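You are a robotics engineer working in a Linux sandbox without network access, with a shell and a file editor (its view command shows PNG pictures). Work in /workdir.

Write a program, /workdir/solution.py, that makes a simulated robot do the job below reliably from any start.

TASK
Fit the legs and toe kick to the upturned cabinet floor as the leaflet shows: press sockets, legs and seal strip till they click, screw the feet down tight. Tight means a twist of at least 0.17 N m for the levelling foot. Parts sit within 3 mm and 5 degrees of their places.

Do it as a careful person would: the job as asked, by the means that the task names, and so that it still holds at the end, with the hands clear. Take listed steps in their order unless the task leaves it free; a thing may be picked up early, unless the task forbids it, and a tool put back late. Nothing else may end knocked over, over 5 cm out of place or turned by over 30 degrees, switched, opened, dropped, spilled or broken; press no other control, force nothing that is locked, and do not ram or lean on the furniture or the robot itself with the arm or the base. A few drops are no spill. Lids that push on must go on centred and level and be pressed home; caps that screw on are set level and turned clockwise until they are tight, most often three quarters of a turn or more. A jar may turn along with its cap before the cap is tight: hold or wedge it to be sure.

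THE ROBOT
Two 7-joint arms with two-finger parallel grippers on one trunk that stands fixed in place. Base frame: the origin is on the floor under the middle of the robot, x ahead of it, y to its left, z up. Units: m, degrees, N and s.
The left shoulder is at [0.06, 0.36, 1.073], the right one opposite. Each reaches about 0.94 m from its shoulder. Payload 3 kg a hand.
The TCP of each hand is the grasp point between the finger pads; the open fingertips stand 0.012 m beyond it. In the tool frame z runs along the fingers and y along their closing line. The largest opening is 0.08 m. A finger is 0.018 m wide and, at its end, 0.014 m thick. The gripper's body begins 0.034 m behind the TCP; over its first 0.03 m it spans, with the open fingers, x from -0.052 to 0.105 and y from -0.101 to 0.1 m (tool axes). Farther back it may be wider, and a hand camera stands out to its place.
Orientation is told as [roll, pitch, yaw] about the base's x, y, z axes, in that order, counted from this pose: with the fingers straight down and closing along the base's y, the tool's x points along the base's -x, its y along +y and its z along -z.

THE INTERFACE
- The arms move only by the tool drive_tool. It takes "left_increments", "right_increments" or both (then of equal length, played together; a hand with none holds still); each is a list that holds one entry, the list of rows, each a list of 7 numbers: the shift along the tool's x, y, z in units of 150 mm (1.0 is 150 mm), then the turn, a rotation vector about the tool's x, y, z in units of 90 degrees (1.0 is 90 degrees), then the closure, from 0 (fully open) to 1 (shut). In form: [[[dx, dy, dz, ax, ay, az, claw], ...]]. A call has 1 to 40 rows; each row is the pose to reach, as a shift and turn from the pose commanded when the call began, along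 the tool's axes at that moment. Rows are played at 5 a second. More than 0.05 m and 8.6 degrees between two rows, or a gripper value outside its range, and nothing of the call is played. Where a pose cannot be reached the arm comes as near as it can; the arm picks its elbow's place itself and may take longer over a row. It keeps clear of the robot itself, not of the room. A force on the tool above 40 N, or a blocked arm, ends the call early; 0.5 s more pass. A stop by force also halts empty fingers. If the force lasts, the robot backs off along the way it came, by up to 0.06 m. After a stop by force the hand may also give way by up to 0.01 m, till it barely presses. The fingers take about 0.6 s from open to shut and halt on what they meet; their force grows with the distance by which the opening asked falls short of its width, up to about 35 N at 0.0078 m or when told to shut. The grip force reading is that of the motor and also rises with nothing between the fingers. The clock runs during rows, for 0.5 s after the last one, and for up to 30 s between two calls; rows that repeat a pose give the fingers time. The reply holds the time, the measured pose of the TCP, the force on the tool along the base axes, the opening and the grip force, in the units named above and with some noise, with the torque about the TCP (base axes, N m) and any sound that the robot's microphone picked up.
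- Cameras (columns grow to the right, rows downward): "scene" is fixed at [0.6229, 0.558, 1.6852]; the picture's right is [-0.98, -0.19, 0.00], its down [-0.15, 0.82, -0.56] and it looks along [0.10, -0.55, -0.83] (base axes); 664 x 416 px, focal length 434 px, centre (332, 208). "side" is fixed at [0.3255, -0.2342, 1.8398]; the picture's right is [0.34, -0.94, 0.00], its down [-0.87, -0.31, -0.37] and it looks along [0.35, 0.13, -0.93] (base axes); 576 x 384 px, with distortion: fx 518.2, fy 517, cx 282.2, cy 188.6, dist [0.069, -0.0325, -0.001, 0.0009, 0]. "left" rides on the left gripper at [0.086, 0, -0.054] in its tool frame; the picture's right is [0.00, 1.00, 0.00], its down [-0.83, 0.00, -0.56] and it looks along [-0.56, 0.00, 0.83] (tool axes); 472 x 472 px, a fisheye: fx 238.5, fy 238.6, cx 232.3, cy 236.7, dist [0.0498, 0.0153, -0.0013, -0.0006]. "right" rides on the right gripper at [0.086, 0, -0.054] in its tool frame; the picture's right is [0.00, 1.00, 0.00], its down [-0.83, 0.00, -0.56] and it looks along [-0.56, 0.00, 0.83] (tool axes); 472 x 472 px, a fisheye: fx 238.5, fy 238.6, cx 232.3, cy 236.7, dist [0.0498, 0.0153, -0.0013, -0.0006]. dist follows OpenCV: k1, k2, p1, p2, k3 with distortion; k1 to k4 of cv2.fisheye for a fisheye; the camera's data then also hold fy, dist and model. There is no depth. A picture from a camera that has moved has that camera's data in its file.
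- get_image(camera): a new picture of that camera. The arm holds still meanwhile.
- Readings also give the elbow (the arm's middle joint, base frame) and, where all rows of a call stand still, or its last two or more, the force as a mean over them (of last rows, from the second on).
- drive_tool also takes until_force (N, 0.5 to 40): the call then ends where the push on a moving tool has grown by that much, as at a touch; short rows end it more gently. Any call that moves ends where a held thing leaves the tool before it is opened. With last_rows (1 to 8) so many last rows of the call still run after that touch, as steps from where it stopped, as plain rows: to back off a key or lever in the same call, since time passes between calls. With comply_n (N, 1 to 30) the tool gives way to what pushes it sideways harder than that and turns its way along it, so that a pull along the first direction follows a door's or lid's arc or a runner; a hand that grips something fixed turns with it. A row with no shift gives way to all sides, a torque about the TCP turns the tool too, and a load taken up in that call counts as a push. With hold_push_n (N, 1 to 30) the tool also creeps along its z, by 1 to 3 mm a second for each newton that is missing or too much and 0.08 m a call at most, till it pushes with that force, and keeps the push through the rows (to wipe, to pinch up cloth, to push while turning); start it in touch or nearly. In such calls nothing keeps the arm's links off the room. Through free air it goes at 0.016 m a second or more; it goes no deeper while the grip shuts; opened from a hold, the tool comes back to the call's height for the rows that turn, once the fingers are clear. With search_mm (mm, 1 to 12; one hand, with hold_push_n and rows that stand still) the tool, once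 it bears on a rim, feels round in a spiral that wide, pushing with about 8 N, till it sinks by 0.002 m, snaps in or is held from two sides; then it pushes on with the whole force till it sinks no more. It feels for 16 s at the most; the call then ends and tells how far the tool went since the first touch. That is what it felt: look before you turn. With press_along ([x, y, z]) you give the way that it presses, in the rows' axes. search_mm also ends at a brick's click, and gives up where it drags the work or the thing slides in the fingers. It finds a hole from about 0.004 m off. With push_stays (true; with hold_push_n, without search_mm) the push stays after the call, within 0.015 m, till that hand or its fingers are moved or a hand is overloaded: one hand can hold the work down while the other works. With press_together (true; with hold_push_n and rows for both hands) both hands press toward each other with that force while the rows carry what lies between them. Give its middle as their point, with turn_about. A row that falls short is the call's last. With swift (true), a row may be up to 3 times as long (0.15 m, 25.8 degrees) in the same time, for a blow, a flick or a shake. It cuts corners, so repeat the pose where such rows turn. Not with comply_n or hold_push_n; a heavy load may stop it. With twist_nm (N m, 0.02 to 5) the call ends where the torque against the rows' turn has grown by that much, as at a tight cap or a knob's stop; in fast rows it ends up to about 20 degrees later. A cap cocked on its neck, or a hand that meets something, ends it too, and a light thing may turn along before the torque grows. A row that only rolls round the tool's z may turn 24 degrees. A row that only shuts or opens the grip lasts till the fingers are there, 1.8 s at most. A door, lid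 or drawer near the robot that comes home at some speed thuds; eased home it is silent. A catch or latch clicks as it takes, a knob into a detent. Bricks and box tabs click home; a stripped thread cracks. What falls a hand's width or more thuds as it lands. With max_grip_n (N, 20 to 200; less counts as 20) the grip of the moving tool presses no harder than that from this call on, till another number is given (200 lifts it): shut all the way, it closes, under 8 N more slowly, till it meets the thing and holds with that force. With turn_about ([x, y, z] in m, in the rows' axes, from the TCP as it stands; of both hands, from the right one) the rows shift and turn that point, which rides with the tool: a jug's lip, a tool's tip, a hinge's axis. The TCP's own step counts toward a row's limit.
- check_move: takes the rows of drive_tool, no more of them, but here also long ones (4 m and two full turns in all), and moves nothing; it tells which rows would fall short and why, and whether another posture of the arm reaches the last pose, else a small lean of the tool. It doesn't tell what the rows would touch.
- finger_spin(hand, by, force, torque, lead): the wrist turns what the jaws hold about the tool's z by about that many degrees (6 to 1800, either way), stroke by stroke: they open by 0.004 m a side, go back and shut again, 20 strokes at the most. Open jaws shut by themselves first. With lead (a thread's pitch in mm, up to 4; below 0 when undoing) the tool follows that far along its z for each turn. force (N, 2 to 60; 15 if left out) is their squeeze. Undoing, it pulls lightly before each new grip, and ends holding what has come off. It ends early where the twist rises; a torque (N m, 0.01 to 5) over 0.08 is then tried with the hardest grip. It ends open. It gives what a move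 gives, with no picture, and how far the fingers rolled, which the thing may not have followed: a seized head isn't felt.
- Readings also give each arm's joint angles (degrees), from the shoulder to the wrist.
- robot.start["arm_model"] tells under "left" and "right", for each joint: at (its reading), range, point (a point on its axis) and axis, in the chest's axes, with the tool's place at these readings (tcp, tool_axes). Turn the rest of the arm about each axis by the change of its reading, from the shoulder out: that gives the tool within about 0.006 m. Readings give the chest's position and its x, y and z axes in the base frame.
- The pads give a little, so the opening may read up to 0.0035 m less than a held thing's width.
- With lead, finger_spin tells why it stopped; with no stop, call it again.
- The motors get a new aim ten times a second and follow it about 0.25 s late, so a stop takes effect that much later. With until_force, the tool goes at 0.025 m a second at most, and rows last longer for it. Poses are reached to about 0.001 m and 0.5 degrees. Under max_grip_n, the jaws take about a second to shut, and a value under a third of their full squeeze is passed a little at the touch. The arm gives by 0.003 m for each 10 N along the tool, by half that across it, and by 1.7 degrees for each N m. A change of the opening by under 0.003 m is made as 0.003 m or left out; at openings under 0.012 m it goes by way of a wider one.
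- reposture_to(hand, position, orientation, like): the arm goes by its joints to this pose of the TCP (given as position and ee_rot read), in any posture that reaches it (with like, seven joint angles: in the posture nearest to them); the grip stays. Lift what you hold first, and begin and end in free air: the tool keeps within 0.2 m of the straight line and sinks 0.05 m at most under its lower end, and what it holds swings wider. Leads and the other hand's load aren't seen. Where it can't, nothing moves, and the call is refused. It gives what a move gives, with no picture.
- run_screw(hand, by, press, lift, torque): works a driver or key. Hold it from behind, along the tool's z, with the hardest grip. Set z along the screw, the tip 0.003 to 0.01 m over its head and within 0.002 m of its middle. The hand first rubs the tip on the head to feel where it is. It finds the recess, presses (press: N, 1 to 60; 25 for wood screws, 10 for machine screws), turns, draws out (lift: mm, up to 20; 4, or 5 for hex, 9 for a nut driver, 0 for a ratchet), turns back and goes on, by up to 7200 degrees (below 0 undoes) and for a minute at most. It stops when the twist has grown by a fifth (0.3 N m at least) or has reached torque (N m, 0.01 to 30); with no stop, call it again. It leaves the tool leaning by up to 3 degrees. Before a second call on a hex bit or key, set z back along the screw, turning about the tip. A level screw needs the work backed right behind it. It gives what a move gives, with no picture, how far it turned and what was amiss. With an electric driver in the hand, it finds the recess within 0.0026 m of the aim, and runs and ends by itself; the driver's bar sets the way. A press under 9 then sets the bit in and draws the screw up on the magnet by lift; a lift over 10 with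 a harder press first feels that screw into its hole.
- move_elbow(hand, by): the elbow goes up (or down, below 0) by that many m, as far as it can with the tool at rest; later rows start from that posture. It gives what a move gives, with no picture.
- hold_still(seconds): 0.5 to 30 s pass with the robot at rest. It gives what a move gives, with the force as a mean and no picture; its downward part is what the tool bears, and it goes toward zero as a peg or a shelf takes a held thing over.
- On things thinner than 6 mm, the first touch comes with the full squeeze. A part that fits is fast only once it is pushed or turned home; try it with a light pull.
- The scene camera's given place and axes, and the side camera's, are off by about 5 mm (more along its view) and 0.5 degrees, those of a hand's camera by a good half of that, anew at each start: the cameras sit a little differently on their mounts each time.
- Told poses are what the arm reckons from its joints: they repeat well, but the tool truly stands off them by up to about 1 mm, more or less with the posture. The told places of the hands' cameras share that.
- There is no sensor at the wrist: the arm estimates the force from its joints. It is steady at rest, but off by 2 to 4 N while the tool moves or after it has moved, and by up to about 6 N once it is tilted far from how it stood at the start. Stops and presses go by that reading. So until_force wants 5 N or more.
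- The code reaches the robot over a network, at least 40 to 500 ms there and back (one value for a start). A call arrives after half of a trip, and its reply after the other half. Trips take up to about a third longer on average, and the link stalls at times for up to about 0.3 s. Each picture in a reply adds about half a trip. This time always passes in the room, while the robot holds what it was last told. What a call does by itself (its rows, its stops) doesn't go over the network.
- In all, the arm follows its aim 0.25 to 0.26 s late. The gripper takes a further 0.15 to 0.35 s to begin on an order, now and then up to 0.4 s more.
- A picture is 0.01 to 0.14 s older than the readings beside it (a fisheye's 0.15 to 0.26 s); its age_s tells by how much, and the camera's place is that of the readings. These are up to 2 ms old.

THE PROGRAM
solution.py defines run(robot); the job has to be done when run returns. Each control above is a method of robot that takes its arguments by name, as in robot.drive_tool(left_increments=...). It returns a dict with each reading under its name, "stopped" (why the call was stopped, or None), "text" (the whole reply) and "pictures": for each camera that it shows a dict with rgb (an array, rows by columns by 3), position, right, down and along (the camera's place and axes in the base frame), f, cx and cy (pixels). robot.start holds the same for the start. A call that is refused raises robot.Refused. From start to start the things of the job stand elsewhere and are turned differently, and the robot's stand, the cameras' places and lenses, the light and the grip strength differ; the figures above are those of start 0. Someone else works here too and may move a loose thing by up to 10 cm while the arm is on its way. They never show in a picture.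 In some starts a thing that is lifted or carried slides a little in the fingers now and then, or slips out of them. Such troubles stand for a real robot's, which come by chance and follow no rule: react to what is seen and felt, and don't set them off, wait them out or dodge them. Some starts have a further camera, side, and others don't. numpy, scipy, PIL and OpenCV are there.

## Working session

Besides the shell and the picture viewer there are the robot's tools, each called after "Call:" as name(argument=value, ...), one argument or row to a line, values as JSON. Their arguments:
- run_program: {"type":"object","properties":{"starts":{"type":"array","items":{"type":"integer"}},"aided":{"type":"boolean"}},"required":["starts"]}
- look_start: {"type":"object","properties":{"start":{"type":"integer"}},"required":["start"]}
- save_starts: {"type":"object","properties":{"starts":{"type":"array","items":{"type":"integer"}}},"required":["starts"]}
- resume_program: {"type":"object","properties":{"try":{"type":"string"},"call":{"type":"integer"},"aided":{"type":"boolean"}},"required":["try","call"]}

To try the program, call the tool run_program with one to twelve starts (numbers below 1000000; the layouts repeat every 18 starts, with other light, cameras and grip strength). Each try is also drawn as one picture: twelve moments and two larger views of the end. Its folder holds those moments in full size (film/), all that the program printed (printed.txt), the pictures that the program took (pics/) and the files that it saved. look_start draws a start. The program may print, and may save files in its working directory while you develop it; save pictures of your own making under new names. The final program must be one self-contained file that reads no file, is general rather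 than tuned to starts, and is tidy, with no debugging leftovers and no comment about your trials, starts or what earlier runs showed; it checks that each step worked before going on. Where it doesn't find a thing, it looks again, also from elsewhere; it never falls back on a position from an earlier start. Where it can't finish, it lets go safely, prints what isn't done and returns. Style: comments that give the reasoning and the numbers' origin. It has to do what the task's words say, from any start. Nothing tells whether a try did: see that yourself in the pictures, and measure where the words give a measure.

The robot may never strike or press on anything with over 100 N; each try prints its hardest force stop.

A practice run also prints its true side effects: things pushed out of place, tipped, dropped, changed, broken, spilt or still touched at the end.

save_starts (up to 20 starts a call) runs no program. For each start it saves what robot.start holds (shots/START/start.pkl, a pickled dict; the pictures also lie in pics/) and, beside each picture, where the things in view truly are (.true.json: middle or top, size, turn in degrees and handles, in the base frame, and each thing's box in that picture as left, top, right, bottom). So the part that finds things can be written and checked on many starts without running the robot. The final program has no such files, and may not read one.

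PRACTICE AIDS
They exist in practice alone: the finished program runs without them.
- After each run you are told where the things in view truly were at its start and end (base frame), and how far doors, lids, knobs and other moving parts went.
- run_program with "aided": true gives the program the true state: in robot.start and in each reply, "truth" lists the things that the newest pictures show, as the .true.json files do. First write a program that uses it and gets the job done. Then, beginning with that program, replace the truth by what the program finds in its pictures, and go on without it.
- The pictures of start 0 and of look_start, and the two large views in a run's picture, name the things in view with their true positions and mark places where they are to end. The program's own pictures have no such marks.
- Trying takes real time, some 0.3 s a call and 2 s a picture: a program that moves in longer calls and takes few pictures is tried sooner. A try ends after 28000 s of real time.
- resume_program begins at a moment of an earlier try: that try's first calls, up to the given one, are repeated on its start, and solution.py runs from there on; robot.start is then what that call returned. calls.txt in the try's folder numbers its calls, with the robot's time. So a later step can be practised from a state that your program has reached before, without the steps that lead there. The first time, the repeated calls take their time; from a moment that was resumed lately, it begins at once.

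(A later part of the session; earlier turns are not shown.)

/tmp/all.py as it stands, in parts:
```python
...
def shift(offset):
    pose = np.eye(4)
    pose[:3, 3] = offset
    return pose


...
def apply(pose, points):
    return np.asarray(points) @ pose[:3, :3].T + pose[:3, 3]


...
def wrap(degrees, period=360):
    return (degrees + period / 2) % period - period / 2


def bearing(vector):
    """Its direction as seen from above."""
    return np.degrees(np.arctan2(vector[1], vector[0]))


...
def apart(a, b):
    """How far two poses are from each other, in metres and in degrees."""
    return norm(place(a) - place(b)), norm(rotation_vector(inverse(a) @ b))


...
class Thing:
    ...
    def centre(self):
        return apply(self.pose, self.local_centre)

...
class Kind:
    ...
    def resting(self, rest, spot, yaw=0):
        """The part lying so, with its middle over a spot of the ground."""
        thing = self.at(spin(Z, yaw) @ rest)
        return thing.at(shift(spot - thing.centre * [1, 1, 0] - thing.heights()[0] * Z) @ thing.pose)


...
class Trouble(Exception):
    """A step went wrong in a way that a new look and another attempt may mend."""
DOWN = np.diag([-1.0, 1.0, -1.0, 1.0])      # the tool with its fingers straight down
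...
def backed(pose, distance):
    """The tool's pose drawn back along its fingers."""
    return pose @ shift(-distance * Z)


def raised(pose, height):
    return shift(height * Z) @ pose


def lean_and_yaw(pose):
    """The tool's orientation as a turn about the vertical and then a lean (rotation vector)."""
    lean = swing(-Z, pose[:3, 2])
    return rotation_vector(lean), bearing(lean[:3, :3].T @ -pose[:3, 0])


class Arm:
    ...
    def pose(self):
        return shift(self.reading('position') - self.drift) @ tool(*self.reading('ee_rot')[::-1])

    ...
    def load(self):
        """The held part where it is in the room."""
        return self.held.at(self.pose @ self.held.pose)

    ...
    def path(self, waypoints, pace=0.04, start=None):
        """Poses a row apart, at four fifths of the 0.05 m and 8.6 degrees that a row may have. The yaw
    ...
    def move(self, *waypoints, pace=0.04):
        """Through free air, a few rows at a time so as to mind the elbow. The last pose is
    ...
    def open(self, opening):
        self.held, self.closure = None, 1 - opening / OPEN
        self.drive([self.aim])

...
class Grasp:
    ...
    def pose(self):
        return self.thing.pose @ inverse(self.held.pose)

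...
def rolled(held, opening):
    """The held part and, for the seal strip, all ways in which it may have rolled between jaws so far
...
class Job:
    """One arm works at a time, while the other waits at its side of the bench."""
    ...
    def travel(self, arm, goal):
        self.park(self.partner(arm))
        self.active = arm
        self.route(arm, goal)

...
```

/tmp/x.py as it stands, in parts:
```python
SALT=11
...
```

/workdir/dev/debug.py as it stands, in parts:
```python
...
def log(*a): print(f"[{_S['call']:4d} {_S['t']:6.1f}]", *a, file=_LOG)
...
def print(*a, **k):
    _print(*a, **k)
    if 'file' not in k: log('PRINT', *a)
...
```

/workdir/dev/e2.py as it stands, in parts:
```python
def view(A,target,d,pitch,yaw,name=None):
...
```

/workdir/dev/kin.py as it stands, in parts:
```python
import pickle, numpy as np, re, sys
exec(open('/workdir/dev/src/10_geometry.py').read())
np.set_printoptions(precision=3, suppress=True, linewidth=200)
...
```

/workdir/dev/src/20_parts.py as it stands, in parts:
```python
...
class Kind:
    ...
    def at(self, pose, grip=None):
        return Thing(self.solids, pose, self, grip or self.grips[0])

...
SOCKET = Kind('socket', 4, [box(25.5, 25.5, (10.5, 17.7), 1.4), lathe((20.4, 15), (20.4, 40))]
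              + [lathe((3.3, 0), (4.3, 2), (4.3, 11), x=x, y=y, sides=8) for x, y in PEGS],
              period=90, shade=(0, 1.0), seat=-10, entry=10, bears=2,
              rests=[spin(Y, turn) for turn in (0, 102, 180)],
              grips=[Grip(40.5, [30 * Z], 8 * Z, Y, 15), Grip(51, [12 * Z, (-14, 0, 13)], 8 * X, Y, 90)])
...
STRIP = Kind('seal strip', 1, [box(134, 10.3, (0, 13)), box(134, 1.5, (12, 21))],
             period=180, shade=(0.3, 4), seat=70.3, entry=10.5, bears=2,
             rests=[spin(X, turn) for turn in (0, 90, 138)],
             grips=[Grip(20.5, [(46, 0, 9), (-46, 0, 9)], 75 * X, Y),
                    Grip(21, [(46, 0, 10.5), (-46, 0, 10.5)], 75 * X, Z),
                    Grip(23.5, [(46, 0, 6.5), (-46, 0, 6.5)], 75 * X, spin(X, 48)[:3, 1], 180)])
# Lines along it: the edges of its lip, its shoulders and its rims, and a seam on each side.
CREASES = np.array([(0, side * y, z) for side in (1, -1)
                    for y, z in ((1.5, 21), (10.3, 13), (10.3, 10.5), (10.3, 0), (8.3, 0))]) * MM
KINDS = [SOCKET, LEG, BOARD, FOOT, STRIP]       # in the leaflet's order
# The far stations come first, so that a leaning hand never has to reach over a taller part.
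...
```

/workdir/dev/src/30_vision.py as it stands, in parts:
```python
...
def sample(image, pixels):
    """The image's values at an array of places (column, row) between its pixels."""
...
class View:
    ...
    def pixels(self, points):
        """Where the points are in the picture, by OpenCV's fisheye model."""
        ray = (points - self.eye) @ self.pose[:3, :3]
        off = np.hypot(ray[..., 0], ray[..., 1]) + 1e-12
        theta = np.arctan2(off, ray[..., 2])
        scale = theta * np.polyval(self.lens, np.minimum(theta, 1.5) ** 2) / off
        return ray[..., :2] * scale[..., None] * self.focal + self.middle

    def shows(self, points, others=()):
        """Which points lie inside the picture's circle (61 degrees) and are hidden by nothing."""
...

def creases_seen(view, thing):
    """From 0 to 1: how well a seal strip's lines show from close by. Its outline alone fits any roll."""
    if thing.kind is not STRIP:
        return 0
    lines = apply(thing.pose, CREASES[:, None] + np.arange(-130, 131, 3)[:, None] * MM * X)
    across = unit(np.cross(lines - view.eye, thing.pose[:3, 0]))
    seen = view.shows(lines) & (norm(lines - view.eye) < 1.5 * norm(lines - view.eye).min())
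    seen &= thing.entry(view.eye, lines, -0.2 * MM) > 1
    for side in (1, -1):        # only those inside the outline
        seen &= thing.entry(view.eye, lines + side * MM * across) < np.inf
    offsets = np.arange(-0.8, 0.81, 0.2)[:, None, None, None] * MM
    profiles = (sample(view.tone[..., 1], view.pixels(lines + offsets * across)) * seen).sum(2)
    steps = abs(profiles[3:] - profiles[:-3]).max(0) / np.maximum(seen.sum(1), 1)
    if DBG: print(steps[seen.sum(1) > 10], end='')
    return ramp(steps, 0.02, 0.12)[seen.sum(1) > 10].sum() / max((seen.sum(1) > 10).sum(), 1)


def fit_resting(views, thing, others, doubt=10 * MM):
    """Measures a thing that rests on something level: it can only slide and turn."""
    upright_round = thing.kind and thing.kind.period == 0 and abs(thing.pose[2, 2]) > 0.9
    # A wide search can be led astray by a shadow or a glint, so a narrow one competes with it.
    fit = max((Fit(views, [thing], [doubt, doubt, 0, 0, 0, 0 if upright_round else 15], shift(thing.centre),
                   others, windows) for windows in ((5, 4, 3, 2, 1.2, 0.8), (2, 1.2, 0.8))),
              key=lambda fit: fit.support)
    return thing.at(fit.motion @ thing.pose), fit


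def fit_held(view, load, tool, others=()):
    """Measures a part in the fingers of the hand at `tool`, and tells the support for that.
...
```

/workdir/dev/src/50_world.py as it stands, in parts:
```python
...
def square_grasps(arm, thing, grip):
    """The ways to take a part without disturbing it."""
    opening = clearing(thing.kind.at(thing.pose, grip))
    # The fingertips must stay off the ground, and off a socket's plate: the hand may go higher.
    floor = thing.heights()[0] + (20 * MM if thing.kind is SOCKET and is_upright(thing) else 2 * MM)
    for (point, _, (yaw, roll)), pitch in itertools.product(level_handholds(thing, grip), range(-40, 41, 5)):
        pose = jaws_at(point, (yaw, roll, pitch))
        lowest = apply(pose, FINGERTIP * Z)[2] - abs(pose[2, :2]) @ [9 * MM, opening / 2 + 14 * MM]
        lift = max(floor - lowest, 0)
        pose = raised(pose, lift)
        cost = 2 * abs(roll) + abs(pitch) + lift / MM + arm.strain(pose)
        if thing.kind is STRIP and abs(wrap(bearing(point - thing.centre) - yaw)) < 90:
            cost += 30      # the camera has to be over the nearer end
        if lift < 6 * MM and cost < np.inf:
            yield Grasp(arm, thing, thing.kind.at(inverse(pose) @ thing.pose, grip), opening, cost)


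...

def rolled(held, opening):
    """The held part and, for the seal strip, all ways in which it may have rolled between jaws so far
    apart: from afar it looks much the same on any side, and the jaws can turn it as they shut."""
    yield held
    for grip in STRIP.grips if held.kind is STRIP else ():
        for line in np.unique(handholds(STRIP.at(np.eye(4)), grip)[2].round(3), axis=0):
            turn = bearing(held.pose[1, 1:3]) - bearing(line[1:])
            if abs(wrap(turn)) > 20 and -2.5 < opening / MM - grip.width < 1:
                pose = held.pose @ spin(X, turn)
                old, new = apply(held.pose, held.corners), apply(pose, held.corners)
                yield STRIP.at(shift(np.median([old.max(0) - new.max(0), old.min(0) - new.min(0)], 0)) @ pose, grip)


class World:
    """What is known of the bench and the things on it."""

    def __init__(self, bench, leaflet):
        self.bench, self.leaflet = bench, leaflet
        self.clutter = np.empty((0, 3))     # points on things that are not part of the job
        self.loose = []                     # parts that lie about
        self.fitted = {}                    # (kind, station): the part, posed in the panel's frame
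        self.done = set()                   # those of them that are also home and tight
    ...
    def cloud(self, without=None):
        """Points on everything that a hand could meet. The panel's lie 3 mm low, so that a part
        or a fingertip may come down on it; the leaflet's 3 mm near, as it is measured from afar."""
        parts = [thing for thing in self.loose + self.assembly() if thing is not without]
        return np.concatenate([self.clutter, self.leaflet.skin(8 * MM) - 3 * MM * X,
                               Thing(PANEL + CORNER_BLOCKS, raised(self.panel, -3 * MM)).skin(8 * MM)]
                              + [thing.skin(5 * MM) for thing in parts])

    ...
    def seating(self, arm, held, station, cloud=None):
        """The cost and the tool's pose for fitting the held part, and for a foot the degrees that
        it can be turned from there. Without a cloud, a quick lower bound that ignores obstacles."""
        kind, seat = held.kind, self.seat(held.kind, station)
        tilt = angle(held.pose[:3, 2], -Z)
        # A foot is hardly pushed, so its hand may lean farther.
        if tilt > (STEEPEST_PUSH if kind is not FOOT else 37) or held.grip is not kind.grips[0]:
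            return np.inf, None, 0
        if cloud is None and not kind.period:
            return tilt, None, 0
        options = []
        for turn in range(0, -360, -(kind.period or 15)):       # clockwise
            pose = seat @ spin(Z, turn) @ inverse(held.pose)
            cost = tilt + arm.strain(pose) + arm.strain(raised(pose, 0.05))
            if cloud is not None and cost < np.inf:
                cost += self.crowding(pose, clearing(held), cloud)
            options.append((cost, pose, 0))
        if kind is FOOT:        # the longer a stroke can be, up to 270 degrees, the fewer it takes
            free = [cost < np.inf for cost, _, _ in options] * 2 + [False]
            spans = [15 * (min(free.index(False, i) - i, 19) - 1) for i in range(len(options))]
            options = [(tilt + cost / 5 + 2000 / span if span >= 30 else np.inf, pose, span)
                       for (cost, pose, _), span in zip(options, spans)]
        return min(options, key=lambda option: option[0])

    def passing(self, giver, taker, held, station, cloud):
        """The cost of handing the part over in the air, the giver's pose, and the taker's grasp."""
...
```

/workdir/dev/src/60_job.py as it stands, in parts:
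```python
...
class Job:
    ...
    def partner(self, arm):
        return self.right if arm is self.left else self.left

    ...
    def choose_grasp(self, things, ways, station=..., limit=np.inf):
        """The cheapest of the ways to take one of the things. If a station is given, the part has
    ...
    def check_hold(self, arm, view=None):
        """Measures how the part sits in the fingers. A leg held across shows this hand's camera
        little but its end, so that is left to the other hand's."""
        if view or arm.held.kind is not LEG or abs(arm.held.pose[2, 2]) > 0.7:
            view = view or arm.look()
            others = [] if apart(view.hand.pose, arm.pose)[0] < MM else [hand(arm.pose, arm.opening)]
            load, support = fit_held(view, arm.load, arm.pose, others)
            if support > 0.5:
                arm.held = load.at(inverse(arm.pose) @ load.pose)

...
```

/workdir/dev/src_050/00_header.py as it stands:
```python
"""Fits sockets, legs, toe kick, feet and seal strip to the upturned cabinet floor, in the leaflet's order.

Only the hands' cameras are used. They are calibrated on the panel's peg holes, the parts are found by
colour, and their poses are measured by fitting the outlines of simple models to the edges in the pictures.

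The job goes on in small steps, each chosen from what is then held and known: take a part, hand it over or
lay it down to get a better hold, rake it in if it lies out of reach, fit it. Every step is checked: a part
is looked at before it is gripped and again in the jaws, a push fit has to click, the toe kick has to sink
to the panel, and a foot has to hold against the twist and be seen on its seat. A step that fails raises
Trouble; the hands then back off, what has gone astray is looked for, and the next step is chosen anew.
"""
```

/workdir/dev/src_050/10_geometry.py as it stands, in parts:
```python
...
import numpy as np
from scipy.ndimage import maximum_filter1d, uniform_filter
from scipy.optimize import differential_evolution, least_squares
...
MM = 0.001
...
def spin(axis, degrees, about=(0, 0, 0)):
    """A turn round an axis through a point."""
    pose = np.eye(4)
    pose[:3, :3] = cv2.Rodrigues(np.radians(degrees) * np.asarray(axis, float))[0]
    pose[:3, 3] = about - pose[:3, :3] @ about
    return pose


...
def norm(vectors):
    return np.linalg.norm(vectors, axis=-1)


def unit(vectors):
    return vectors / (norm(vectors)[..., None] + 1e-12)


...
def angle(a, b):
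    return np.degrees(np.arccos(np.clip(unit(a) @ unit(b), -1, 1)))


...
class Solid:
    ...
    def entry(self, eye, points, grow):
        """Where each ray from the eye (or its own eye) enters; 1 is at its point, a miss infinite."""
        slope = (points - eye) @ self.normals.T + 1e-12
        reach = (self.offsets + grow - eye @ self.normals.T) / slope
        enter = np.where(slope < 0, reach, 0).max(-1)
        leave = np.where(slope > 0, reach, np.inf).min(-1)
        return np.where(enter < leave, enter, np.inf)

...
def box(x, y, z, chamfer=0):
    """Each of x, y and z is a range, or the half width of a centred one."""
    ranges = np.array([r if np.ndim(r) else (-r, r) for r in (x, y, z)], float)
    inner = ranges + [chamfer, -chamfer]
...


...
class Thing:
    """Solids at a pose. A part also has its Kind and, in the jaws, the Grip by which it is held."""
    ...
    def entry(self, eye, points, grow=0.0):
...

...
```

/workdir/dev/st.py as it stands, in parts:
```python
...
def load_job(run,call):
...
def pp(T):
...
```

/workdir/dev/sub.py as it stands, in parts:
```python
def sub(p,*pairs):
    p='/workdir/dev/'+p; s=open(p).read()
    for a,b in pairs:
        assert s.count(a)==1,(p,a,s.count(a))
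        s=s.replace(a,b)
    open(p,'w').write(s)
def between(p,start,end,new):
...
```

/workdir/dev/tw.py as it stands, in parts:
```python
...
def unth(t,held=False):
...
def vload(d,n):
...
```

View /workdir/v/a.png

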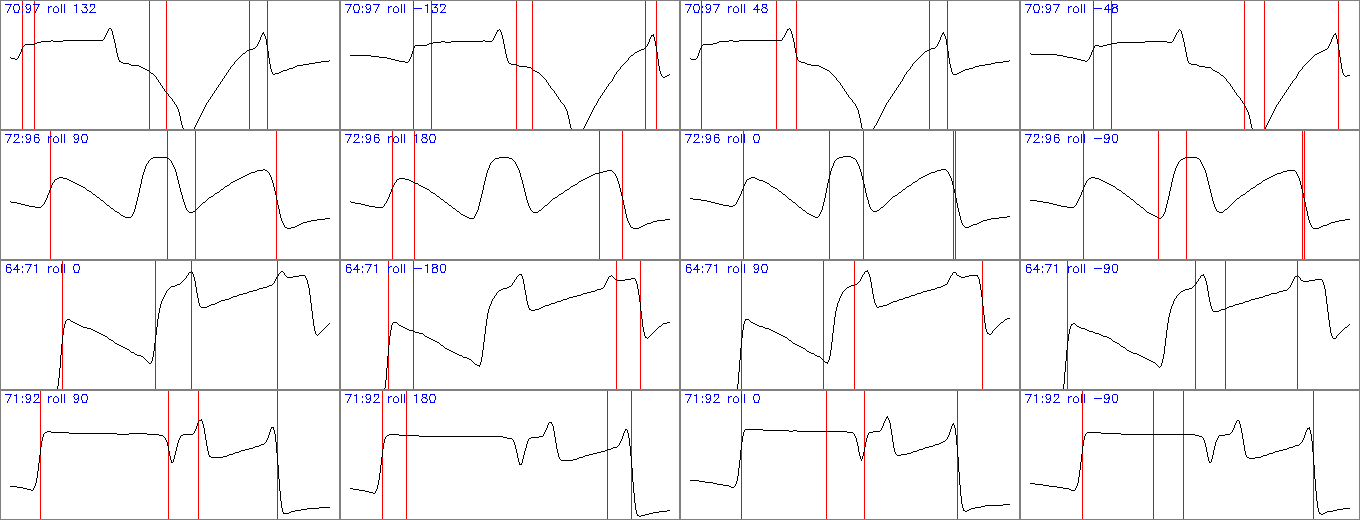

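```bash
cd /workdir/dev; cat > /tmp/e6.py <<'EOF'
import sys; sys.path.insert(0,'/workdir/dev')
from sub import *
between('src/20_parts.py',"# Lines along it","KINDS = [SOCKET","""# The same with its channel, for telling which way up it is.
HOLLOW_STRIP = [box(134, (8.3, 10.3), (0, 13)), box(134, (-10.3, -8.3), (0, 13)), box(134, 10.3, (10.5, 13)),
                STRIP.solids[1]]
""")
between('src/30_vision.py',"def creases_seen(","def fit_resting(",'''def shading_seen(view, thing):
    """From -1 to 1: whether a seal strip, seen from close by, darkens toward the hollow corners that it
    has in this pose. Its outline alone would fit it whichever way up."""
    if thing.kind is not STRIP:
        return 0
    hollow, axis = Thing(HOLLOW_STRIP, thing.pose), thing.pose[:3, 0]
    middle = thing.centre + np.arange(-125, 126, 3)[:, None] * MM * axis
    points = middle + np.arange(-14, 14, 0.25)[:, None, None] * MM * unit(np.cross(middle - view.eye, axis))
    near = norm(middle - view.eye) < 1.5 * norm(middle - view.eye).min()
    points = points[:, near & view.shows(points).all(0)]
    points = points[np.flatnonzero(hollow.entry(view.eye, points[:, :1]) < np.inf)[4:-4]]
    if points.size == 0:
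        return 0
    surface = view.eye + (points[:, :1] - view.eye) * 0.999 * hollow.entry(view.eye, points[:, :1])[..., None]
    fan = np.array([spin(axis, turn)[:3, :3] @ thing.pose[:3, 1] for turn in range(1, 360, 3)])
    sky = np.isinf(hollow.entry(surface + 0 * fan, surface + fan)).mean(1)
    profiles = np.log(sky + 0.1), sample(view.tone[..., 1], view.pixels(points)).mean(1)
    expected, seen = gaussian_filter1d(profiles, SIG, order=1, mode='nearest')
    return unit(expected) @ unit(seen)


''')
sub('src/00_header.py' if 'maximum_filter1d, uniform' in open('/workdir/dev/src/00_header.py').read() else 'src/10_geometry.py',("import maximum_filter1d, uniform_filter","import gaussian_filter1d, maximum_filter1d, uniform_filter"))
EOF
python3 /tmp/e6.py; cat > t71.py <<'EOF'
from st import *
import time
G=shading_seen.__globals__
for r in sys.argv[1:]:
    for d in sorted(glob.glob('../runs/'+r+'*')):
        for f in sorted(glob.glob(d+'/v*.pkl'))[int(os.environ.get('FROM',45)):]:
            rec=pickle.load(open(f,'rb'))
            if not rec['truth'] or not (rec['held'] and rec['held'][0]=='seal strip'): continue
            tr=[t for t in rec['truth'] if 'strip' in t['name']]
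            if not tr: continue
            v=vload(d,int(f[-7:-4])); T=v.r['pose']; held=unth(rec['held']); t=time.time(); out=[]
            for h in rolled(held,max(rec['opening'],0.019)):
                l,s=fit_held(v,h.at(T@h.pose),T); r=[]
                for G['SIG'] in (2,4): r.append(shading_seen(v,l))
                out.append(f"{angle(l.pose[:3,2],Z):.0f}:{r[0]*100:.0f}/{r[1]*100:.0f}")
            print(d[-2:],f[-7:-4],f"true {tr[0]['tilt']}",' '.join(out),flush=True)
EOF
(timeout 500 python3 t71.py 045_start6 050_start6 > /tmp/o1 2>&1 &  timeout 500 python3 t71.py  050_start7 > /tmp/o2 2>&1; wait); cut -c1-200 /tmp/o1 /tmp/o2 | paste - - 
```

```text
61 068 true 0 0:96/98 180:16/26 90:-3/18 90:-6/18	61 069 true 0 0:88/85 180:12/20 90:-4/23 90:-4/8
62 079 true 0 0:95/97 180:16/26 90:-5/19 90:-9/6	62 080 true 0 0:81/77 180:11/18 90:-11/6 90:-6/3
63 073 true 0 0:86/87 180:21/32 90:-1/27 90:-6/6	63 074 true 0 0:88/82 180:12/20 90:-6/14 90:-5/5
64 070 true 0 0:86/87 180:20/29 90:-1/27 90:-4/7	64 071 true 0 1:75/78 180:11/22 90:21/60 90:-4/12
67 068 true 0 0:95/94 180:16/25 90:-2/28 90:-3/15	67 069 true 0 0:84/81 179:10/17 90:-8/18 90:-3/5
65 098 true 0 0:83/84 180:14/22 90:0/37 90:-1/10	65 103 true 0 0:87/89 180:11/20 90:1/35 90:-4/12
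65 104 true 5 0:52/69 176:14/23 90:-7/23 90:-8/6	66 086 true 33 33:78/83 148:20/29 92:-2/20 88:9/26
66 087 true 3 0:63/73 180:12/19 90:-13/-2 90:21/35	66 088 true 3 1:91/92 180:12/20 90:-8/19 90:-2/19
66 090 true 0 0:95/95 180:11/21 90:-9/6 90:-12/8	66 091 true 0 1:80/79 179:10/16 90:-7/5 90:-9/15
66 092 true 5 2:67/84 176:11/20 90:-6/-1 90:4/38	66 093 true 3 0:67/86 180:12/21 90:-6/-1 90:4/37
69 102 true 0 0:91/92 180:18/28 90:-1/35 90:-4/10	69 111 true 0 0:87/87 180:15/24 90:-8/26 90:-4/11
69 112 true 0 0:89/84 180:14/22 90:-2/27 90:-6/11	70 088 true 0 0:96/98 180:18/28 90:-2/18 90:-6/21
70 097 true 138 90:33/37 132:-19/-35 132:25/49 48:66/81 48:-41/-51	71 081 true 0 0:93/90 180:17/27 90:-7/10 90:-3/31
71 086 true 90 90:-4/-7 0:-6/-8 180:23/21 90:-4/31	71 092 true 94 90:16/36 180:13/28 0:-12/-15 90:0/1
71 094 true 3 0:58/65 178:10/16 90:41/70 90:5/14	71 095 true 3 0:60/66 180:9/15 90:43/71 90:6/16
72 082 true 0 0:90/93 180:14/25 90:-7/12 90:-2/23	72 087 true 0 0:96/97 179:16/27 90:-5/14 90:-13/12
72 096 true 0 90:-1/23 180:13/23 0:93/98 90:17/44	73 139 true 0 0:90/88 180:18/29 90:-0/30 90:-7/5
73 144 true 0 0:93/94 180:15/25 90:3/35 90:-2/16	73 145 true 0 0:91/91 179:12/20 90:-0/33 90:-0/18
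74 102 true 0 0:92/91 180:18/28 90:-5/23 90:-3/12	74 107 true 0 0:92/93 180:14/23 90:-8/17 90:-5/13
74 108 true 0 0:86/86 180:11/19 90:-10/16 90:-1/14	75 179 true 0 0:79/82 179:17/26 90:2/30 90:-4/7
77 085 true 0 0:85/89 180:20/31 90:8/46 90:-4/11	77 090 true 0 90:0/18 0:92/92 179:15/25 90:-11/15
77 092 true 86 45:-1/19 135:28/42 45:-9/8 135:-5/-9	78 079 true 0 0:93/93 180:19/30 90:2/26 90:-6/14
```

```bash
cd /workdir/dev; cat > /tmp/e7.py <<'EOF'
import sys; sys.path.insert(0,'/workdir/dev')
from sub import *
between('src/50_world.py',"def rolled(","class World:",'''def rolled(held, opening):
    """The held part and, for the seal strip, the other ways up that it may be between jaws so far
    apart. From afar it looks much the same on any side, and the jaws may roll it as they shut."""
    yield held
    for grip, roll in zip(STRIP.grips, (0, 90, 132)) if held.kind is STRIP else ():
        for turn in {bearing(-held.pose[2, 1:3]) - 90 + side * roll for side in (1, -1)}:
            if abs(wrap(turn)) > 20 and (opening > 21.5 * MM) == (grip.width > 21.5):
                thing = STRIP.at(held.pose @ spin(X, turn), grip)
                old, new = (apply(t.pose, t.corners) for t in (held, thing))
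                yield thing.at(shift((old.max(0) + old.min(0) - new.max(0) - new.min(0)) / 2) @ thing.pose)


''')
sub('src/30_vision.py',("profiles, SIG,","profiles, 2.5,"))
sub('src/60_job.py',
("""            load, support = fit_held(view, arm.load, arm.pose, others)
""","""            fits = [fit_held(view, held.at(arm.pose @ held.pose), arm.pose, others)
                    for held in rolled(arm.held, arm.opening)]
            load, support = max(fits, key=lambda fit: shading_seen(view, fit[0]) + 0.1 * (fit is fits[0]))
"""))
EOF
python3 /tmp/e7.py; cat > t74.py <<'EOF'
from st import *
job=load_job('045_start61',661); w=job.world; cloud=w.cloud()
s=[t for t in w.loose if t.kind is STRIP][0]; w.loose=[]
for spot in ([0.7,-0.38,0],[0.7,0.25,0],[0.75,-0.48,0]):
  for k,rest in enumerate(STRIP.rests):
    for yaw in (0,180,60):
        t=STRIP.resting(rest,np.array(spot)+w.bench.height*Z,yaw); w.loose=[t]
        g=job.choose_grasp([t],square_grasps,None)
        if not g: print(spot,k,yaw,'none',job.choose_grasp([t],square_grasps) is not None); continue
        o=f"{spot} {k} {yaw} {g.arm.name} g{STRIP.grips.index(g.held.grip)} {pp(g.pose)} cost {g.cost:.0f}"
        if k:
            w.loose=[]; c,p,gg=w.passing(g.arm,job.partner(g.arm),g.held,None,w.cloud()); o+=f" | pass {pp(p)} -> {pp(gg.pose)}"
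        print(o)
EOF
python3 t74.py 2>&1 | sed 's/  */ /g' | cut -c1-210
```

```text
[0.7, -0.38, 0] 0 0 right g0 [ 654. -380. 734.5] lean [0. 0.] yaw 0.0 cost 12
[0.7, -0.38, 0] 0 180 right g0 [ 654. -380. 734.5] lean [0. 0.] yaw 0.0 cost 12
[0.7, -0.38, 0] 0 60 right g0 [ 677. -419.84 734.5 ] lean [0. 0.] yaw 60.0 cost 11
[0.7, -0.38, 0] 1 0 right g1 [ 654. -380. 734.55] lean [0. 0.] yaw 0.0 cost 25 | pass [ 731.81 -148.29 896.15] lean [45. 0.] yaw 180.0 -> [ 639.81 -144.05 895.09] lean [-45. 0.] yaw 180.0
[0.7, -0.38, 0] 1 180 right g1 [ 654. -380. 734.55] lean [0. 0.] yaw 0.0 cost 22 | pass [ 639.81 -148.29 896.15] lean [45. 0.] yaw 0.0 -> [ 731.81 -144.05 895.09] lean [-45. 0.] yaw -0.0
[0.7, -0.38, 0] 1 60 right g1 [ 677. -419.84 734.55] lean [0. 0.] yaw 60.0 cost 25 | pass [ 731.81 -148.29 896.15] lean [45. 0.] yaw 180.0 -> [ 639.81 -144.05 895.09] lean [-45. 0.] yaw -180.0
[0.7, -0.38, 0] 2 0 right g2 [ 654. -377.72 737.86] lean [6. 0.] yaw 0.0 cost 55 | pass [ 731.81 -154.48 918.97] lean [66. 0.] yaw 180.0 -> [ 639.81 -143.58 919.42] lean [-66. 0.] yaw 180.0
[0.7, -0.38, 0] 2 180 right g2 [ 654. -382.28 737.86] lean [-6. 0.] yaw 0.0 cost 52 | pass [ 639.81 -154.48 918.97] lean [66. 0.] yaw 0.0 -> [ 731.81 -143.58 919.42] lean [-66. -0.] yaw -0.0
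[0.7, -0.38, 0] 2 60 right g2 [ 675.02 -418.69 737.86] lean [3. 5.2] yaw 60.0 cost 55 | pass [ 731.81 -154.48 918.97] lean [66. 0.] yaw -180.0 -> [ 639.81 -143.58 919.42] lean [-66. -0.] yaw 180.0
[0.7, 0.25, 0] 0 0 left g0 [654. 250. 734.5] lean [0. 0.] yaw 0.0 cost 11
[0.7, 0.25, 0] 0 180 left g0 [654. 250. 734.5] lean [0. 0.] yaw 0.0 cost 11
[0.7, 0.25, 0] 0 60 left g0 [723. 289.84 734.5 ] lean [0. 0.] yaw -120.0 cost 12
[0.7, 0.25, 0] 1 0 left g1 [654. 250. 734.55] lean [0. 0.] yaw 0.0 cost 23 | pass [639.81 -22.99 896.15] lean [-45. 0.] yaw 0.0 -> [731.81 -27.23 895.09] lean [45. 0.] yaw 0.0
[0.7, 0.25, 0] 1 180 left g1 [654. 250. 734.55] lean [0. 0.] yaw 0.0 cost 24 | pass [731.81 -22.99 896.15] lean [-45. 0.] yaw -180.0 -> [639.81 -27.23 895.09] lean [45. 0.] yaw 0.0
[0.7, 0.25, 0] 1 60 left g1 [723. 289.84 734.55] lean [0. 0.] yaw -120.0 cost 24 | pass [731.81 -22.99 896.15] lean [-45. 0.] yaw 180.0 -> [639.81 -27.23 895.09] lean [45. -0.] yaw 0.0
[0.7, 0.25, 0] 2 0 left g2 [654. 252.28 737.86] lean [6. 0.] yaw 0.0 cost 53 | pass [639.81 -16.8 918.97] lean [-66. 0.] yaw 0.0 -> [731.81 -27.69 919.42] lean [66. 0.] yaw 0.0
[0.7, 0.25, 0] 2 180 left g2 [654. 247.72 737.86] lean [-6. 0.] yaw 0.0 cost 54 | pass [731.81 -16.8 918.97] lean [-66. 0.] yaw -180.0 -> [639.81 -27.69 919.42] lean [66. 0.] yaw 0.0
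[0.7, 0.25, 0] 2 60 left g2 [721.02 290.98 737.86] lean [3. 5.2] yaw -120.0 cost 54 | pass [731.81 -16.8 918.97] lean [-66. 0.] yaw -180.0 -> [639.81 -27.69 919.42] lean [66. 0.] yaw 0.0
[0.75, -0.48, 0] 0 0 right g0 [ 704. -480. 734.5] lean [0. 0.] yaw 0.0 cost 12
[0.75, -0.48, 0] 0 180 right g0 [ 704. -480. 734.5] lean [0. 0.] yaw 0.0 cost 12
[0.75, -0.48, 0] 0 60 right g0 [ 727. -519.84 734.5 ] lean [0. 0.] yaw 60.0 cost 11
[0.75, -0.48, 0] 1 0 right g1 [ 704. -480. 734.55] lean [0. 0.] yaw 0.0 cost 25 | pass [ 731.81 -148.29 896.15] lean [45. 0.] yaw 180.0 -> [ 639.81 -144.05 895.09] lean [-45. 0.] yaw 180.0
[0.75, -0.48, 0] 1 180 right g1 [ 704. -480. 734.55] lean [0. 0.] yaw 0.0 cost 22 | pass [ 639.81 -148.29 896.15] lean [45. 0.] yaw 0.0 -> [ 731.81 -144.05 895.09] lean [-45. 0.] yaw -0.0
[0.75, -0.48, 0] 1 60 right g1 [ 727. -519.84 734.55] lean [0. 0.] yaw 60.0 cost 25 | pass [ 731.81 -148.29 896.15] lean [45. 0.] yaw 180.0 -> [ 639.81 -144.05 895.09] lean [-45. 0.] yaw -180.0
[0.75, -0.48, 0] 2 0 right g2 [ 704. -477.72 737.86] lean [6. 0.] yaw 0.0 cost 55 | pass [ 731.81 -154.48 918.97] lean [66. 0.] yaw 180.0 -> [ 639.81 -143.58 919.42] lean [-66. 0.] yaw 180.0
[0.75, -0.48, 0] 2 180 right g2 [ 704. -482.28 737.86] lean [-6. 0.] yaw 0.0 cost 52 | pass [ 639.81 -154.48 918.97] lean [66. 0.] yaw 0.0 -> [ 731.81 -143.58 919.42] lean [-66. -0.] yaw -0.0
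[0.75, -0.48, 0] 2 60 right g2 [ 725.18 -518.41 738.59] lean [-1.35 7.69] yaw 60.3 cost 59 | pass [ 731.69 -152.98 914.28] lean [65.9 0. ] yaw 175.5 -> [ 640.12 -145.78 924.33] lean [-65.9 0. ] yaw -173.3
```

```bash
cd /workdir/dev; cat > /tmp/e8.py <<'EOF'
import sys; sys.path.insert(0,'/workdir/dev')
from sub import *
sub('src/50_world.py',
("""        if thing.kind is STRIP and abs(wrap(bearing(point - thing.centre) - yaw)) < 90:
            cost += 30      # the camera has to be over the nearer end
""",""),
("""        if cloud is None and not kind.period:
""","""        tilt += 30 * (kind is STRIP and held.centre[0] > 0)     # the camera then sees neither end
        if cloud is None and not kind.period:
"""))
EOF
python3 /tmp/e8.py; python3 t74.py 2>&1 | sed 's/  */ /g' | cut -c1-210 | sed -n '1p;4,5p;7,8p;13p;16p'
cat > roll.py <<'EOF'


# development only: lets the strip tumble onto the bare bench a few times before it is fitted
_R = {'n': 0, 'rng': np.random.default_rng(SALT)}
_install = Job.install
def _newinstall(self, arm, station, pose, span):
    if arm.held.kind is not STRIP or _R['n'] >= 4: return _install(self, arm, station, pose, span)
    _R['n'] += 1; r = _R['rng']; log('UPRIGHT AGAIN', [t['tilt'] for t in _S['truth'] if 'strip' in t['name']])
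    goal = shift([0.66, -0.39 if arm is self.right else 0.22, 0.84]) @ spin(Z, r.uniform(-20, 20)) @ spin(X, -arm.side * r.uniform(40, 65) * (-1 if arm is self.right else 1) * (1 if arm is self.left else 1)) @ DOWN
    if abs(wrap(lean_and_yaw(arm.pose)[1])) > 120: goal = goal @ spin(Z, 180)
    self.travel(arm, raised(goal, 0.03)); arm.move(goal)
    arm.open(0.06); arm.move(backed(arm.aim, 0.04)); log('DROP')
    raise Trouble('dropped on purpose')
Job.install = _newinstall
_persist = Job.persist
Job.persist = lambda self, step, finished, attempts: _persist(self, step, finished, attempts * 3)
_ch = Job.check_hold
def _newch(self, arm, view=None):
    _ch(self, arm, view)
    if arm.held: log('  BELIEF', f'o {arm.opening*1000:.1f} tilt {angle(arm.load.pose[:3,2], Z):.0f} g{arm.held.kind.grips.index(arm.held.grip)}', [t['tilt'] for t in _S['truth'] if 'strip' in t['name']])
Job.check_hold = _newch
EOF
python3 - <<'EOF'
s=open('/workdir/dev/roll.py').read()
s=s.replace("spin(X, -arm.side * r.uniform(40, 65) * (-1 if arm is self.right else 1) * (1 if arm is self.left else 1))","spin(X, -r.uniform(40, 65))")
open('/workdir/dev/roll.py','w').write(s)
EOF
(echo "SALT=1"; cat roll.py) > /tmp/x.py; ./resume.sh 045_start61 661 /tmp/x.py; python3 -c "
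from lib import *
print(spin(X,-50)@DOWN)"
```

```text
[0.7, -0.38, 0] 0 0 right g0 [ 654. -380. 734.5] lean [0. 0.] yaw 0.0 cost 12
[0.7, -0.38, 0] 1 0 right g1 [ 746. -380. 734.55] lean [0. 0.] yaw 0.0 cost 25 | pass [ 639.81 -148.29 896.15] lean [45. 0.] yaw 180.0 -> [ 731.81 -144.05 895.09] lean [-45. 0.] yaw 180.0
[0.7, -0.38, 0] 1 180 right g1 [ 746. -380. 734.55] lean [0. 0.] yaw 0.0 cost 22 | pass [ 731.81 -148.29 896.15] lean [45. 0.] yaw 0.0 -> [ 639.81 -144.05 895.09] lean [-45. 0.] yaw -0.0
[0.7, -0.38, 0] 2 0 right g2 [ 746. -377.72 737.86] lean [6. 0.] yaw 0.0 cost 55 | pass [ 639.81 -154.48 918.97] lean [66. 0.] yaw 180.0 -> [ 731.81 -143.58 919.42] lean [-66. 0.] yaw 180.0
[0.7, -0.38, 0] 2 180 right g2 [ 746. -382.28 737.86] lean [-6. 0.] yaw 0.0 cost 52 | pass [ 731.81 -154.48 918.97] lean [66. 0.] yaw 0.0 -> [ 639.81 -143.58 919.42] lean [-66. -0.] yaw -0.0
[0.7, 0.25, 0] 1 0 left g1 [746. 250. 734.55] lean [0. 0.] yaw 0.0 cost 23 | pass [731.81 -22.99 896.15] lean [-45. 0.] yaw 0.0 -> [639.81 -27.23 895.09] lean [45. 0.] yaw 0.0
[0.7, 0.25, 0] 2 0 left g2 [746. 252.28 737.86] lean [6. 0.] yaw 0.0 cost 53 | pass [731.81 -16.8 918.97] lean [-66. 0.] yaw 0.0 -> [639.81 -27.69 919.42] lean [66. 0.] yaw 0.0
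2392 ../solution.py
[[-1.    0.    0.    0.  ]
 [ 0.    0.64 -0.77  0.  ]
 [ 0.   -0.77 -0.64  0.  ]
 [ 0.    0.    0.    1.  ]]
```

Call:
resume_program(
  try="045_start61",
  call=661,
  aided=true,
)

```text
start 61: the program ran to its end; ended at 2433 s after 512 calls; force stops 3, the hardest at 82 N; side effects: cl strip is still touched; picture: runs/051_start61/film.png
truly, at the start (base frame, m): toe kick board middle [0.72, -0.403, 0.76], turned 1.0 degrees; leg socket middle [0.608, 0.094, 0.74], turned 176.0 degrees; leg socket middle [0.862, 0.374, 0.74], turned -59.0 degrees; leg socket middle [0.721, 0.099, 0.74], turned -88.0 degrees; leg socket middle [0.651, 0.319, 0.74], turned 153.0 degrees; cabinet leg middle [0.755, 0.205, 0.736], turned -135.0 degrees; cabinet leg middle [0.658, 0.185, 0.736], turned -17.0 degrees; cabinet leg middle [0.727, 0.321, 0.736], turned 83.0 degrees; cabinet leg middle [0.559, 0.224, 0.736], turned -3.0 degrees; levelling foot middle [0.537, -0.309, 0.736], turned 40.0 degrees; levelling foot middle [0.663, -0.292, 0.736], turned -3.0 degrees; levelling foot middle [0.731, -0.271, 0.736], turned 178.0 degrees; levelling foot middle [0.911, -0.276, 0.736], turned -113.0 degrees; floor seal strip middle [0.66, -0.476, 0.73], turned -176.0 degrees; cabinet floor panel middle [0.688, -0.085, 0.729], turned -90.0 degrees; door plank middle [0.655, 0.428, 0.732], turned 0.0 degrees
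truly, at the end (base frame, m): toe kick board middle [0.621, -0.094, 0.784], turned -97.0 degrees; leg socket middle [0.752, -0.203, 0.76], turned 84.0 degrees; leg socket middle [0.623, -0.191, 0.76], turned -95.0 degrees; leg socket middle [0.77, -0.014, 0.75], turned -5.0 degrees; leg socket middle [0.642, -0.002, 0.752], turned 84.0 degrees; cabinet leg middle [0.645, -0.001, 0.789], turned 70.0 degrees; cabinet leg middle [0.752, -0.202, 0.795], turned 55.0 degrees; cabinet leg middle [0.623, -0.189, 0.795], turned 55.0 degrees; cabinet leg middle [0.771, -0.013, 0.785], turned -35.0 degrees; levelling foot middle [0.771, -0.011, 0.826], turned -161.0 degrees; levelling foot middle [0.752, -0.199, 0.836], turned -173.0 degrees; levelling foot middle [0.649, 0.0, 0.83], turned -82.0 degrees; levelling foot middle [0.623, -0.187, 0.836], turned 45.0 degrees; floor seal strip middle [0.626, 0.308, 0.94], turned -41.0 degrees; door plank middle [0.655, 0.428, 0.732], turned 0.0 degrees; door plank middle [0.655, 0.503, 0.732], turned 0.0 degrees
an a row can; nothing moved.
Trouble: the robot refused: row 1 steps farther than a row can; nothing moved.
Trouble: the robot refused: row 1 steps farther than a row can; nothing moved.
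Trouble: the robot refused: row 1 steps farther than a row can; nothing moved.
Trouble: the robot refused: row 1 steps farther than a row can; nothing moved.
Trouble: the robot refused: row 1 steps farther than a row can; nothing moved.
Trouble: the robot refused: row 1 steps farther than a row can; nothing moved.
Trouble: the robot refused: row 1 steps farther than a row can; nothing moved.
Trouble: the robot refused: row 1 steps farther than a row can; nothing moved.
Trouble: the robot refused: row 1 steps farther than a row can; nothing moved.
Trouble: the robot refused: row 1 steps farther than a row can; nothing moved.
Trouble: the robot refused: row 1 steps farther than a row can; nothing moved.
Trouble: the robot refused: row 1 steps farther than a row can; nothing moved.
Trouble: the robot refused: row 1 steps farther than a row can; nothing moved.
Trouble: the robot refused: row 1 steps farther than a row can; nothing moved.
Trouble: the robot refused: row 1 steps farther than a row can; nothing moved.
Trouble: the robot refused: row 1 steps farther than a row can; nothing moved.
Trouble: the robot refused: row 1 steps farther than a row can; nothing moved.
Trouble: the robot refused: row 1 steps farther than a row can; nothing moved.
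Trouble: the robot refused: row 1 steps farther than a row can; nothing moved.
Trouble: the robot refused: row 1 steps farther than a row can; nothing moved.
Trouble: the robot refused: row 1 steps farther than a row can; nothing moved.
Trouble: the robot refused: row 1 steps farther than a row can; nothing moved.
Trouble: the robot refused: row 1 steps farther than a row can; nothing moved.
Trouble: the robot refused: row 1 steps farther than a row can; nothing moved.
Trouble: the robot refused: row 1 steps farther than a row can; nothing moved.
Trouble: the robot refused: row 1 steps farther than a row can; nothing moved.
Trouble: the robot refused: row 1 steps farther than a row can; nothing moved.
Trouble: the robot refused: row 1 steps farther than a row can; nothing moved.
Trouble: the robot refused: row 1 steps farther than a row can; nothing moved.
Trouble: the robot refused: row 1 steps farther than a row can; nothing moved.
Trouble: the robot refused: row 1 steps farther than a row can; nothing moved.
Not done: seal strip.
```

```bash
cd /workdir/dev; ./B 051_start61 | grep -v "refused\|found $" | sed 's/seal strip//g; s/< choose_grasp //' | cut -c1-175 | head -70
```

```text
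[ 661 0.0] Grasp(right @[ 661.9 -476.5 731. ] g0 [ 615.96 -479.48 734.5 ] lean [0. 0.] yaw 3.8 cost 11) 0.7s 
[ 670 1200.2] look 68 right HELD r  err(tool) [-0.6 0.1 1.1] tilt 0 vs 0 yaw -0
[ 670 1200.2] hold 68  moved [0. 0. 0.] 0.1 sup 0.99
[ 670 1200.2] hold 68  moved [ 0. -0.6 4.5] 0.1 sup 0.99
[ 670 1200.2] hold 68  moved [-0. 0.8 3.6] 0.1 sup 0.99
[ 670 1200.2] BELIEF o 20.0 tilt 0 g0 [0]
[ 670 1200.2] UPRIGHT AGAIN [0]
[ 677 1210.0] DROP
[ 677 1210.0] PRINT Trouble: dropped on purpose.
[ 688 1223.6] found 90@[ 708.1 -442.1 730.8] 0.96
[ 688 1223.6] Grasp(right 90@[ 708.1 -442.1 730.8] g1 [ 753.38 -434.04 734.55] lean [0. 0.] yaw 10.1 cost 22) 3.2s 
[ 696 1269.9] look 73 right HELD r  err(tool) [ 0.7 -0.3 -0.6] tilt 91 vs 90 yaw -0
[ 696 1269.9] hold 73  moved [-0. -0.7 0.1] 0.0 sup 1.00
[ 696 1269.9] hold 73  moved [-0. -1.5 -4.2] 0.1 sup 0.98
[ 696 1269.9] hold 73  moved [-0. -2.3 -0.1] 0.0 sup 0.98
[ 696 1269.9] BELIEF o 18.0 tilt 90 g1 [91]
[ 696 1269.9] > hand_over right [ 731.8 -147.85 896.73] lean [45. 0.] yaw 0.0 Grasp(left 45@[ 685.8 -145.6 893.5] g0 [ 639.81 -143.97 895.02] lean [-45. 0.] yaw
[ 703 1283.9] look 74 left HELD r  err(tool) [ 0.4 -0.1 -0.7] tilt 47 vs 45 yaw 0
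[ 703 1283.9] hold 74  moved [0.9 1.5 0.1] 0.5 sup 0.82
[ 703 1283.9] hold 74  moved [-0.1 -1.3 -0.4] 0.3 sup 0.80
[ 703 1283.9] hold 74  moved [-0.2 -3.3 0.1] 1.1 sup 0.72
[ 703 1283.9] BELIEF o 17.8 tilt 45 g1 [47]
[ 713 1298.1] look 75 left HELD l  err(tool) [-2.4 0.8 2.5] tilt 44 vs 46 yaw 0
[ 713 1298.1] hold 75  moved [-2.3 1.2 2.5] 0.3 sup 0.93
[ 713 1298.1] hold 75  moved [-2.4 1.9 8.7] 0.8 sup 0.92
[ 713 1298.1] hold 75  moved [-2.3 0.4 6.7] 0.9 sup 0.97
[ 713 1298.1] BELIEF o 20.0 tilt 46 g0 [44]
[ 713 1298.1] UPRIGHT AGAIN [44]
[ 718 1306.5] DROP
[ 718 1306.5] PRINT Trouble: dropped on purpose.
[ 729 1320.1] found 90@[696.7 198.4 730.8] 0.95
[ 729 1320.1] Grasp(left 90@[696.7 198.4 730.8] g1 [742.59 195.24 734.55] lean [0. 0.] yaw -3.9 cost 23) 4.6s 
[ 738 1362.9] look 80 left HELD l  err(tool) [3.5 0.2 0.4] tilt 0 vs 90 yaw -0
[ 738 1362.9] hold 80  moved [ 0. -0. 3.4] 0.3 sup 0.90
[ 738 1362.9] hold 80  moved [-0. 0.8 -1.1] 0.1 sup 0.92
[ 738 1362.9] hold 80  moved [-0. 1.7 3.5] 0.4 sup 0.88
[ 738 1362.9] BELIEF o 20.0 tilt 0 g0 [0]
[ 738 1362.9] UPRIGHT AGAIN [0]
[ 745 1372.8] DROP
[ 745 1372.8] PRINT Trouble: dropped on purpose.
[ 756 1385.8] found 138@[604.9 214.1 729.3] 0.87
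[ 756 1385.8] Grasp(left 138@[604.9 214.1 729.3] g2 [566.88 240.05 737.86] lean [-4.78 3.62] yaw -37.2 cost 53) 7.3s 
[ 764 1427.0] look 85 left HELD l  err(tool) [ 0.4 -5.2 2.1] tilt 138 vs 138 yaw 0
[ 764 1427.0] hold 85  moved [-0.1 -0.9 -0.8] 0.3 sup 0.87
[ 764 1427.0] hold 85  moved [0. 0.4 0. ] 0.1 sup 0.88
[ 764 1427.0] BELIEF o 22.9 tilt 138 g2 [138]
[ 764 1427.0] > hand_over left [731.95 -17.94 919.66] lean [-66.06 -0. ] yaw 179.7 Grasp(right 66@[685.8 -25.6 918.5] g0 [639.81 -27.91 918.92] lean [66.06 0. ]
[ 776 1445.8] look 86 right HELD l  err(tool) [ 0.3 -5.2 2. ] tilt 150 vs 66 yaw -0
[ 776 1445.8] hold 86  moved [0.2 1.8 7.3] 0.5 sup 0.76
[ 776 1445.8] hold 86  moved [0.2 4.4 5. ] 0.7 sup 0.77
[ 776 1445.8] BELIEF o 22.9 tilt 66 g2 [150]
[ 789 1465.3] hold 87  moved [-1.4 -0.1 -1.3] 0.1 sup 0.24
[ 789 1465.3] hold 87  moved [-1.4 -0.1 0.2] 0.2 sup 0.24
[ 789 1465.3] hold 87  moved [-1.9 -0.1 -0.3] 0.0 sup 0.25
[ 789 1465.3] BELIEF o 0.0 tilt 66 g0 [138]
[ 789 1465.3] UPRIGHT AGAIN [138]
[ 790 1468.3] PRINT Trouble: the  slipped out of the right hand.
[ 817 1535.5] found 138@[628.2 171.6 729.3] 0.92
[ 817 1535.5] Grasp(left 138@[628.2 171.6 729.3] g2 [644. 214.85 737.86] lean [2.33 5.53] yaw -112.9 cost 54) 8.6s 
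[ 827 1580.4] look 95 left HELD l  err(tool) [27. -0.3 0.4] tilt 138 vs 138 yaw -0
[ 827 1580.4] hold 95  moved [0.1 0.6 1.3] 0.5 sup 0.85
[ 827 1580.4] hold 95  moved [0.1 1.8 1. ] 0.3 sup 0.84
[ 827 1580.4] BELIEF o 22.0 tilt 138 g2 [138]
[ 827 1580.4] > hand_over left [731.73 -15.6 919.41] lean [-66.04 -0. ] yaw 179.4 Grasp(right 66@[685.8 -25.6 918.5] g0 [639.81 -27.94 918.87] lean [66.04 -0. ]
[ 838 1598.0] look 96 right HELD l  err(tool) [27.1 -1.7 -1.4] tilt 65 vs 66 yaw -1
[ 838 1598.0] hold 96  moved [ 1.7 -0.3 -0.2] 0.1 sup 0.72
[ 838 1598.0] hold 96  moved [ 1.7 3. -2.4] 0.8 sup 0.68
[ 838 1598.0] BELIEF o 22.0 tilt 66 g2 [65]
[ 852 1618.5] look 97 right HELD r  err(tool) [-24. -0.6 0.8] tilt 65 vs 66 yaw -1
[ 852 1618.5] hold 97  moved [-23.8 0.1 1. ] 0.1 sup 0.84
```

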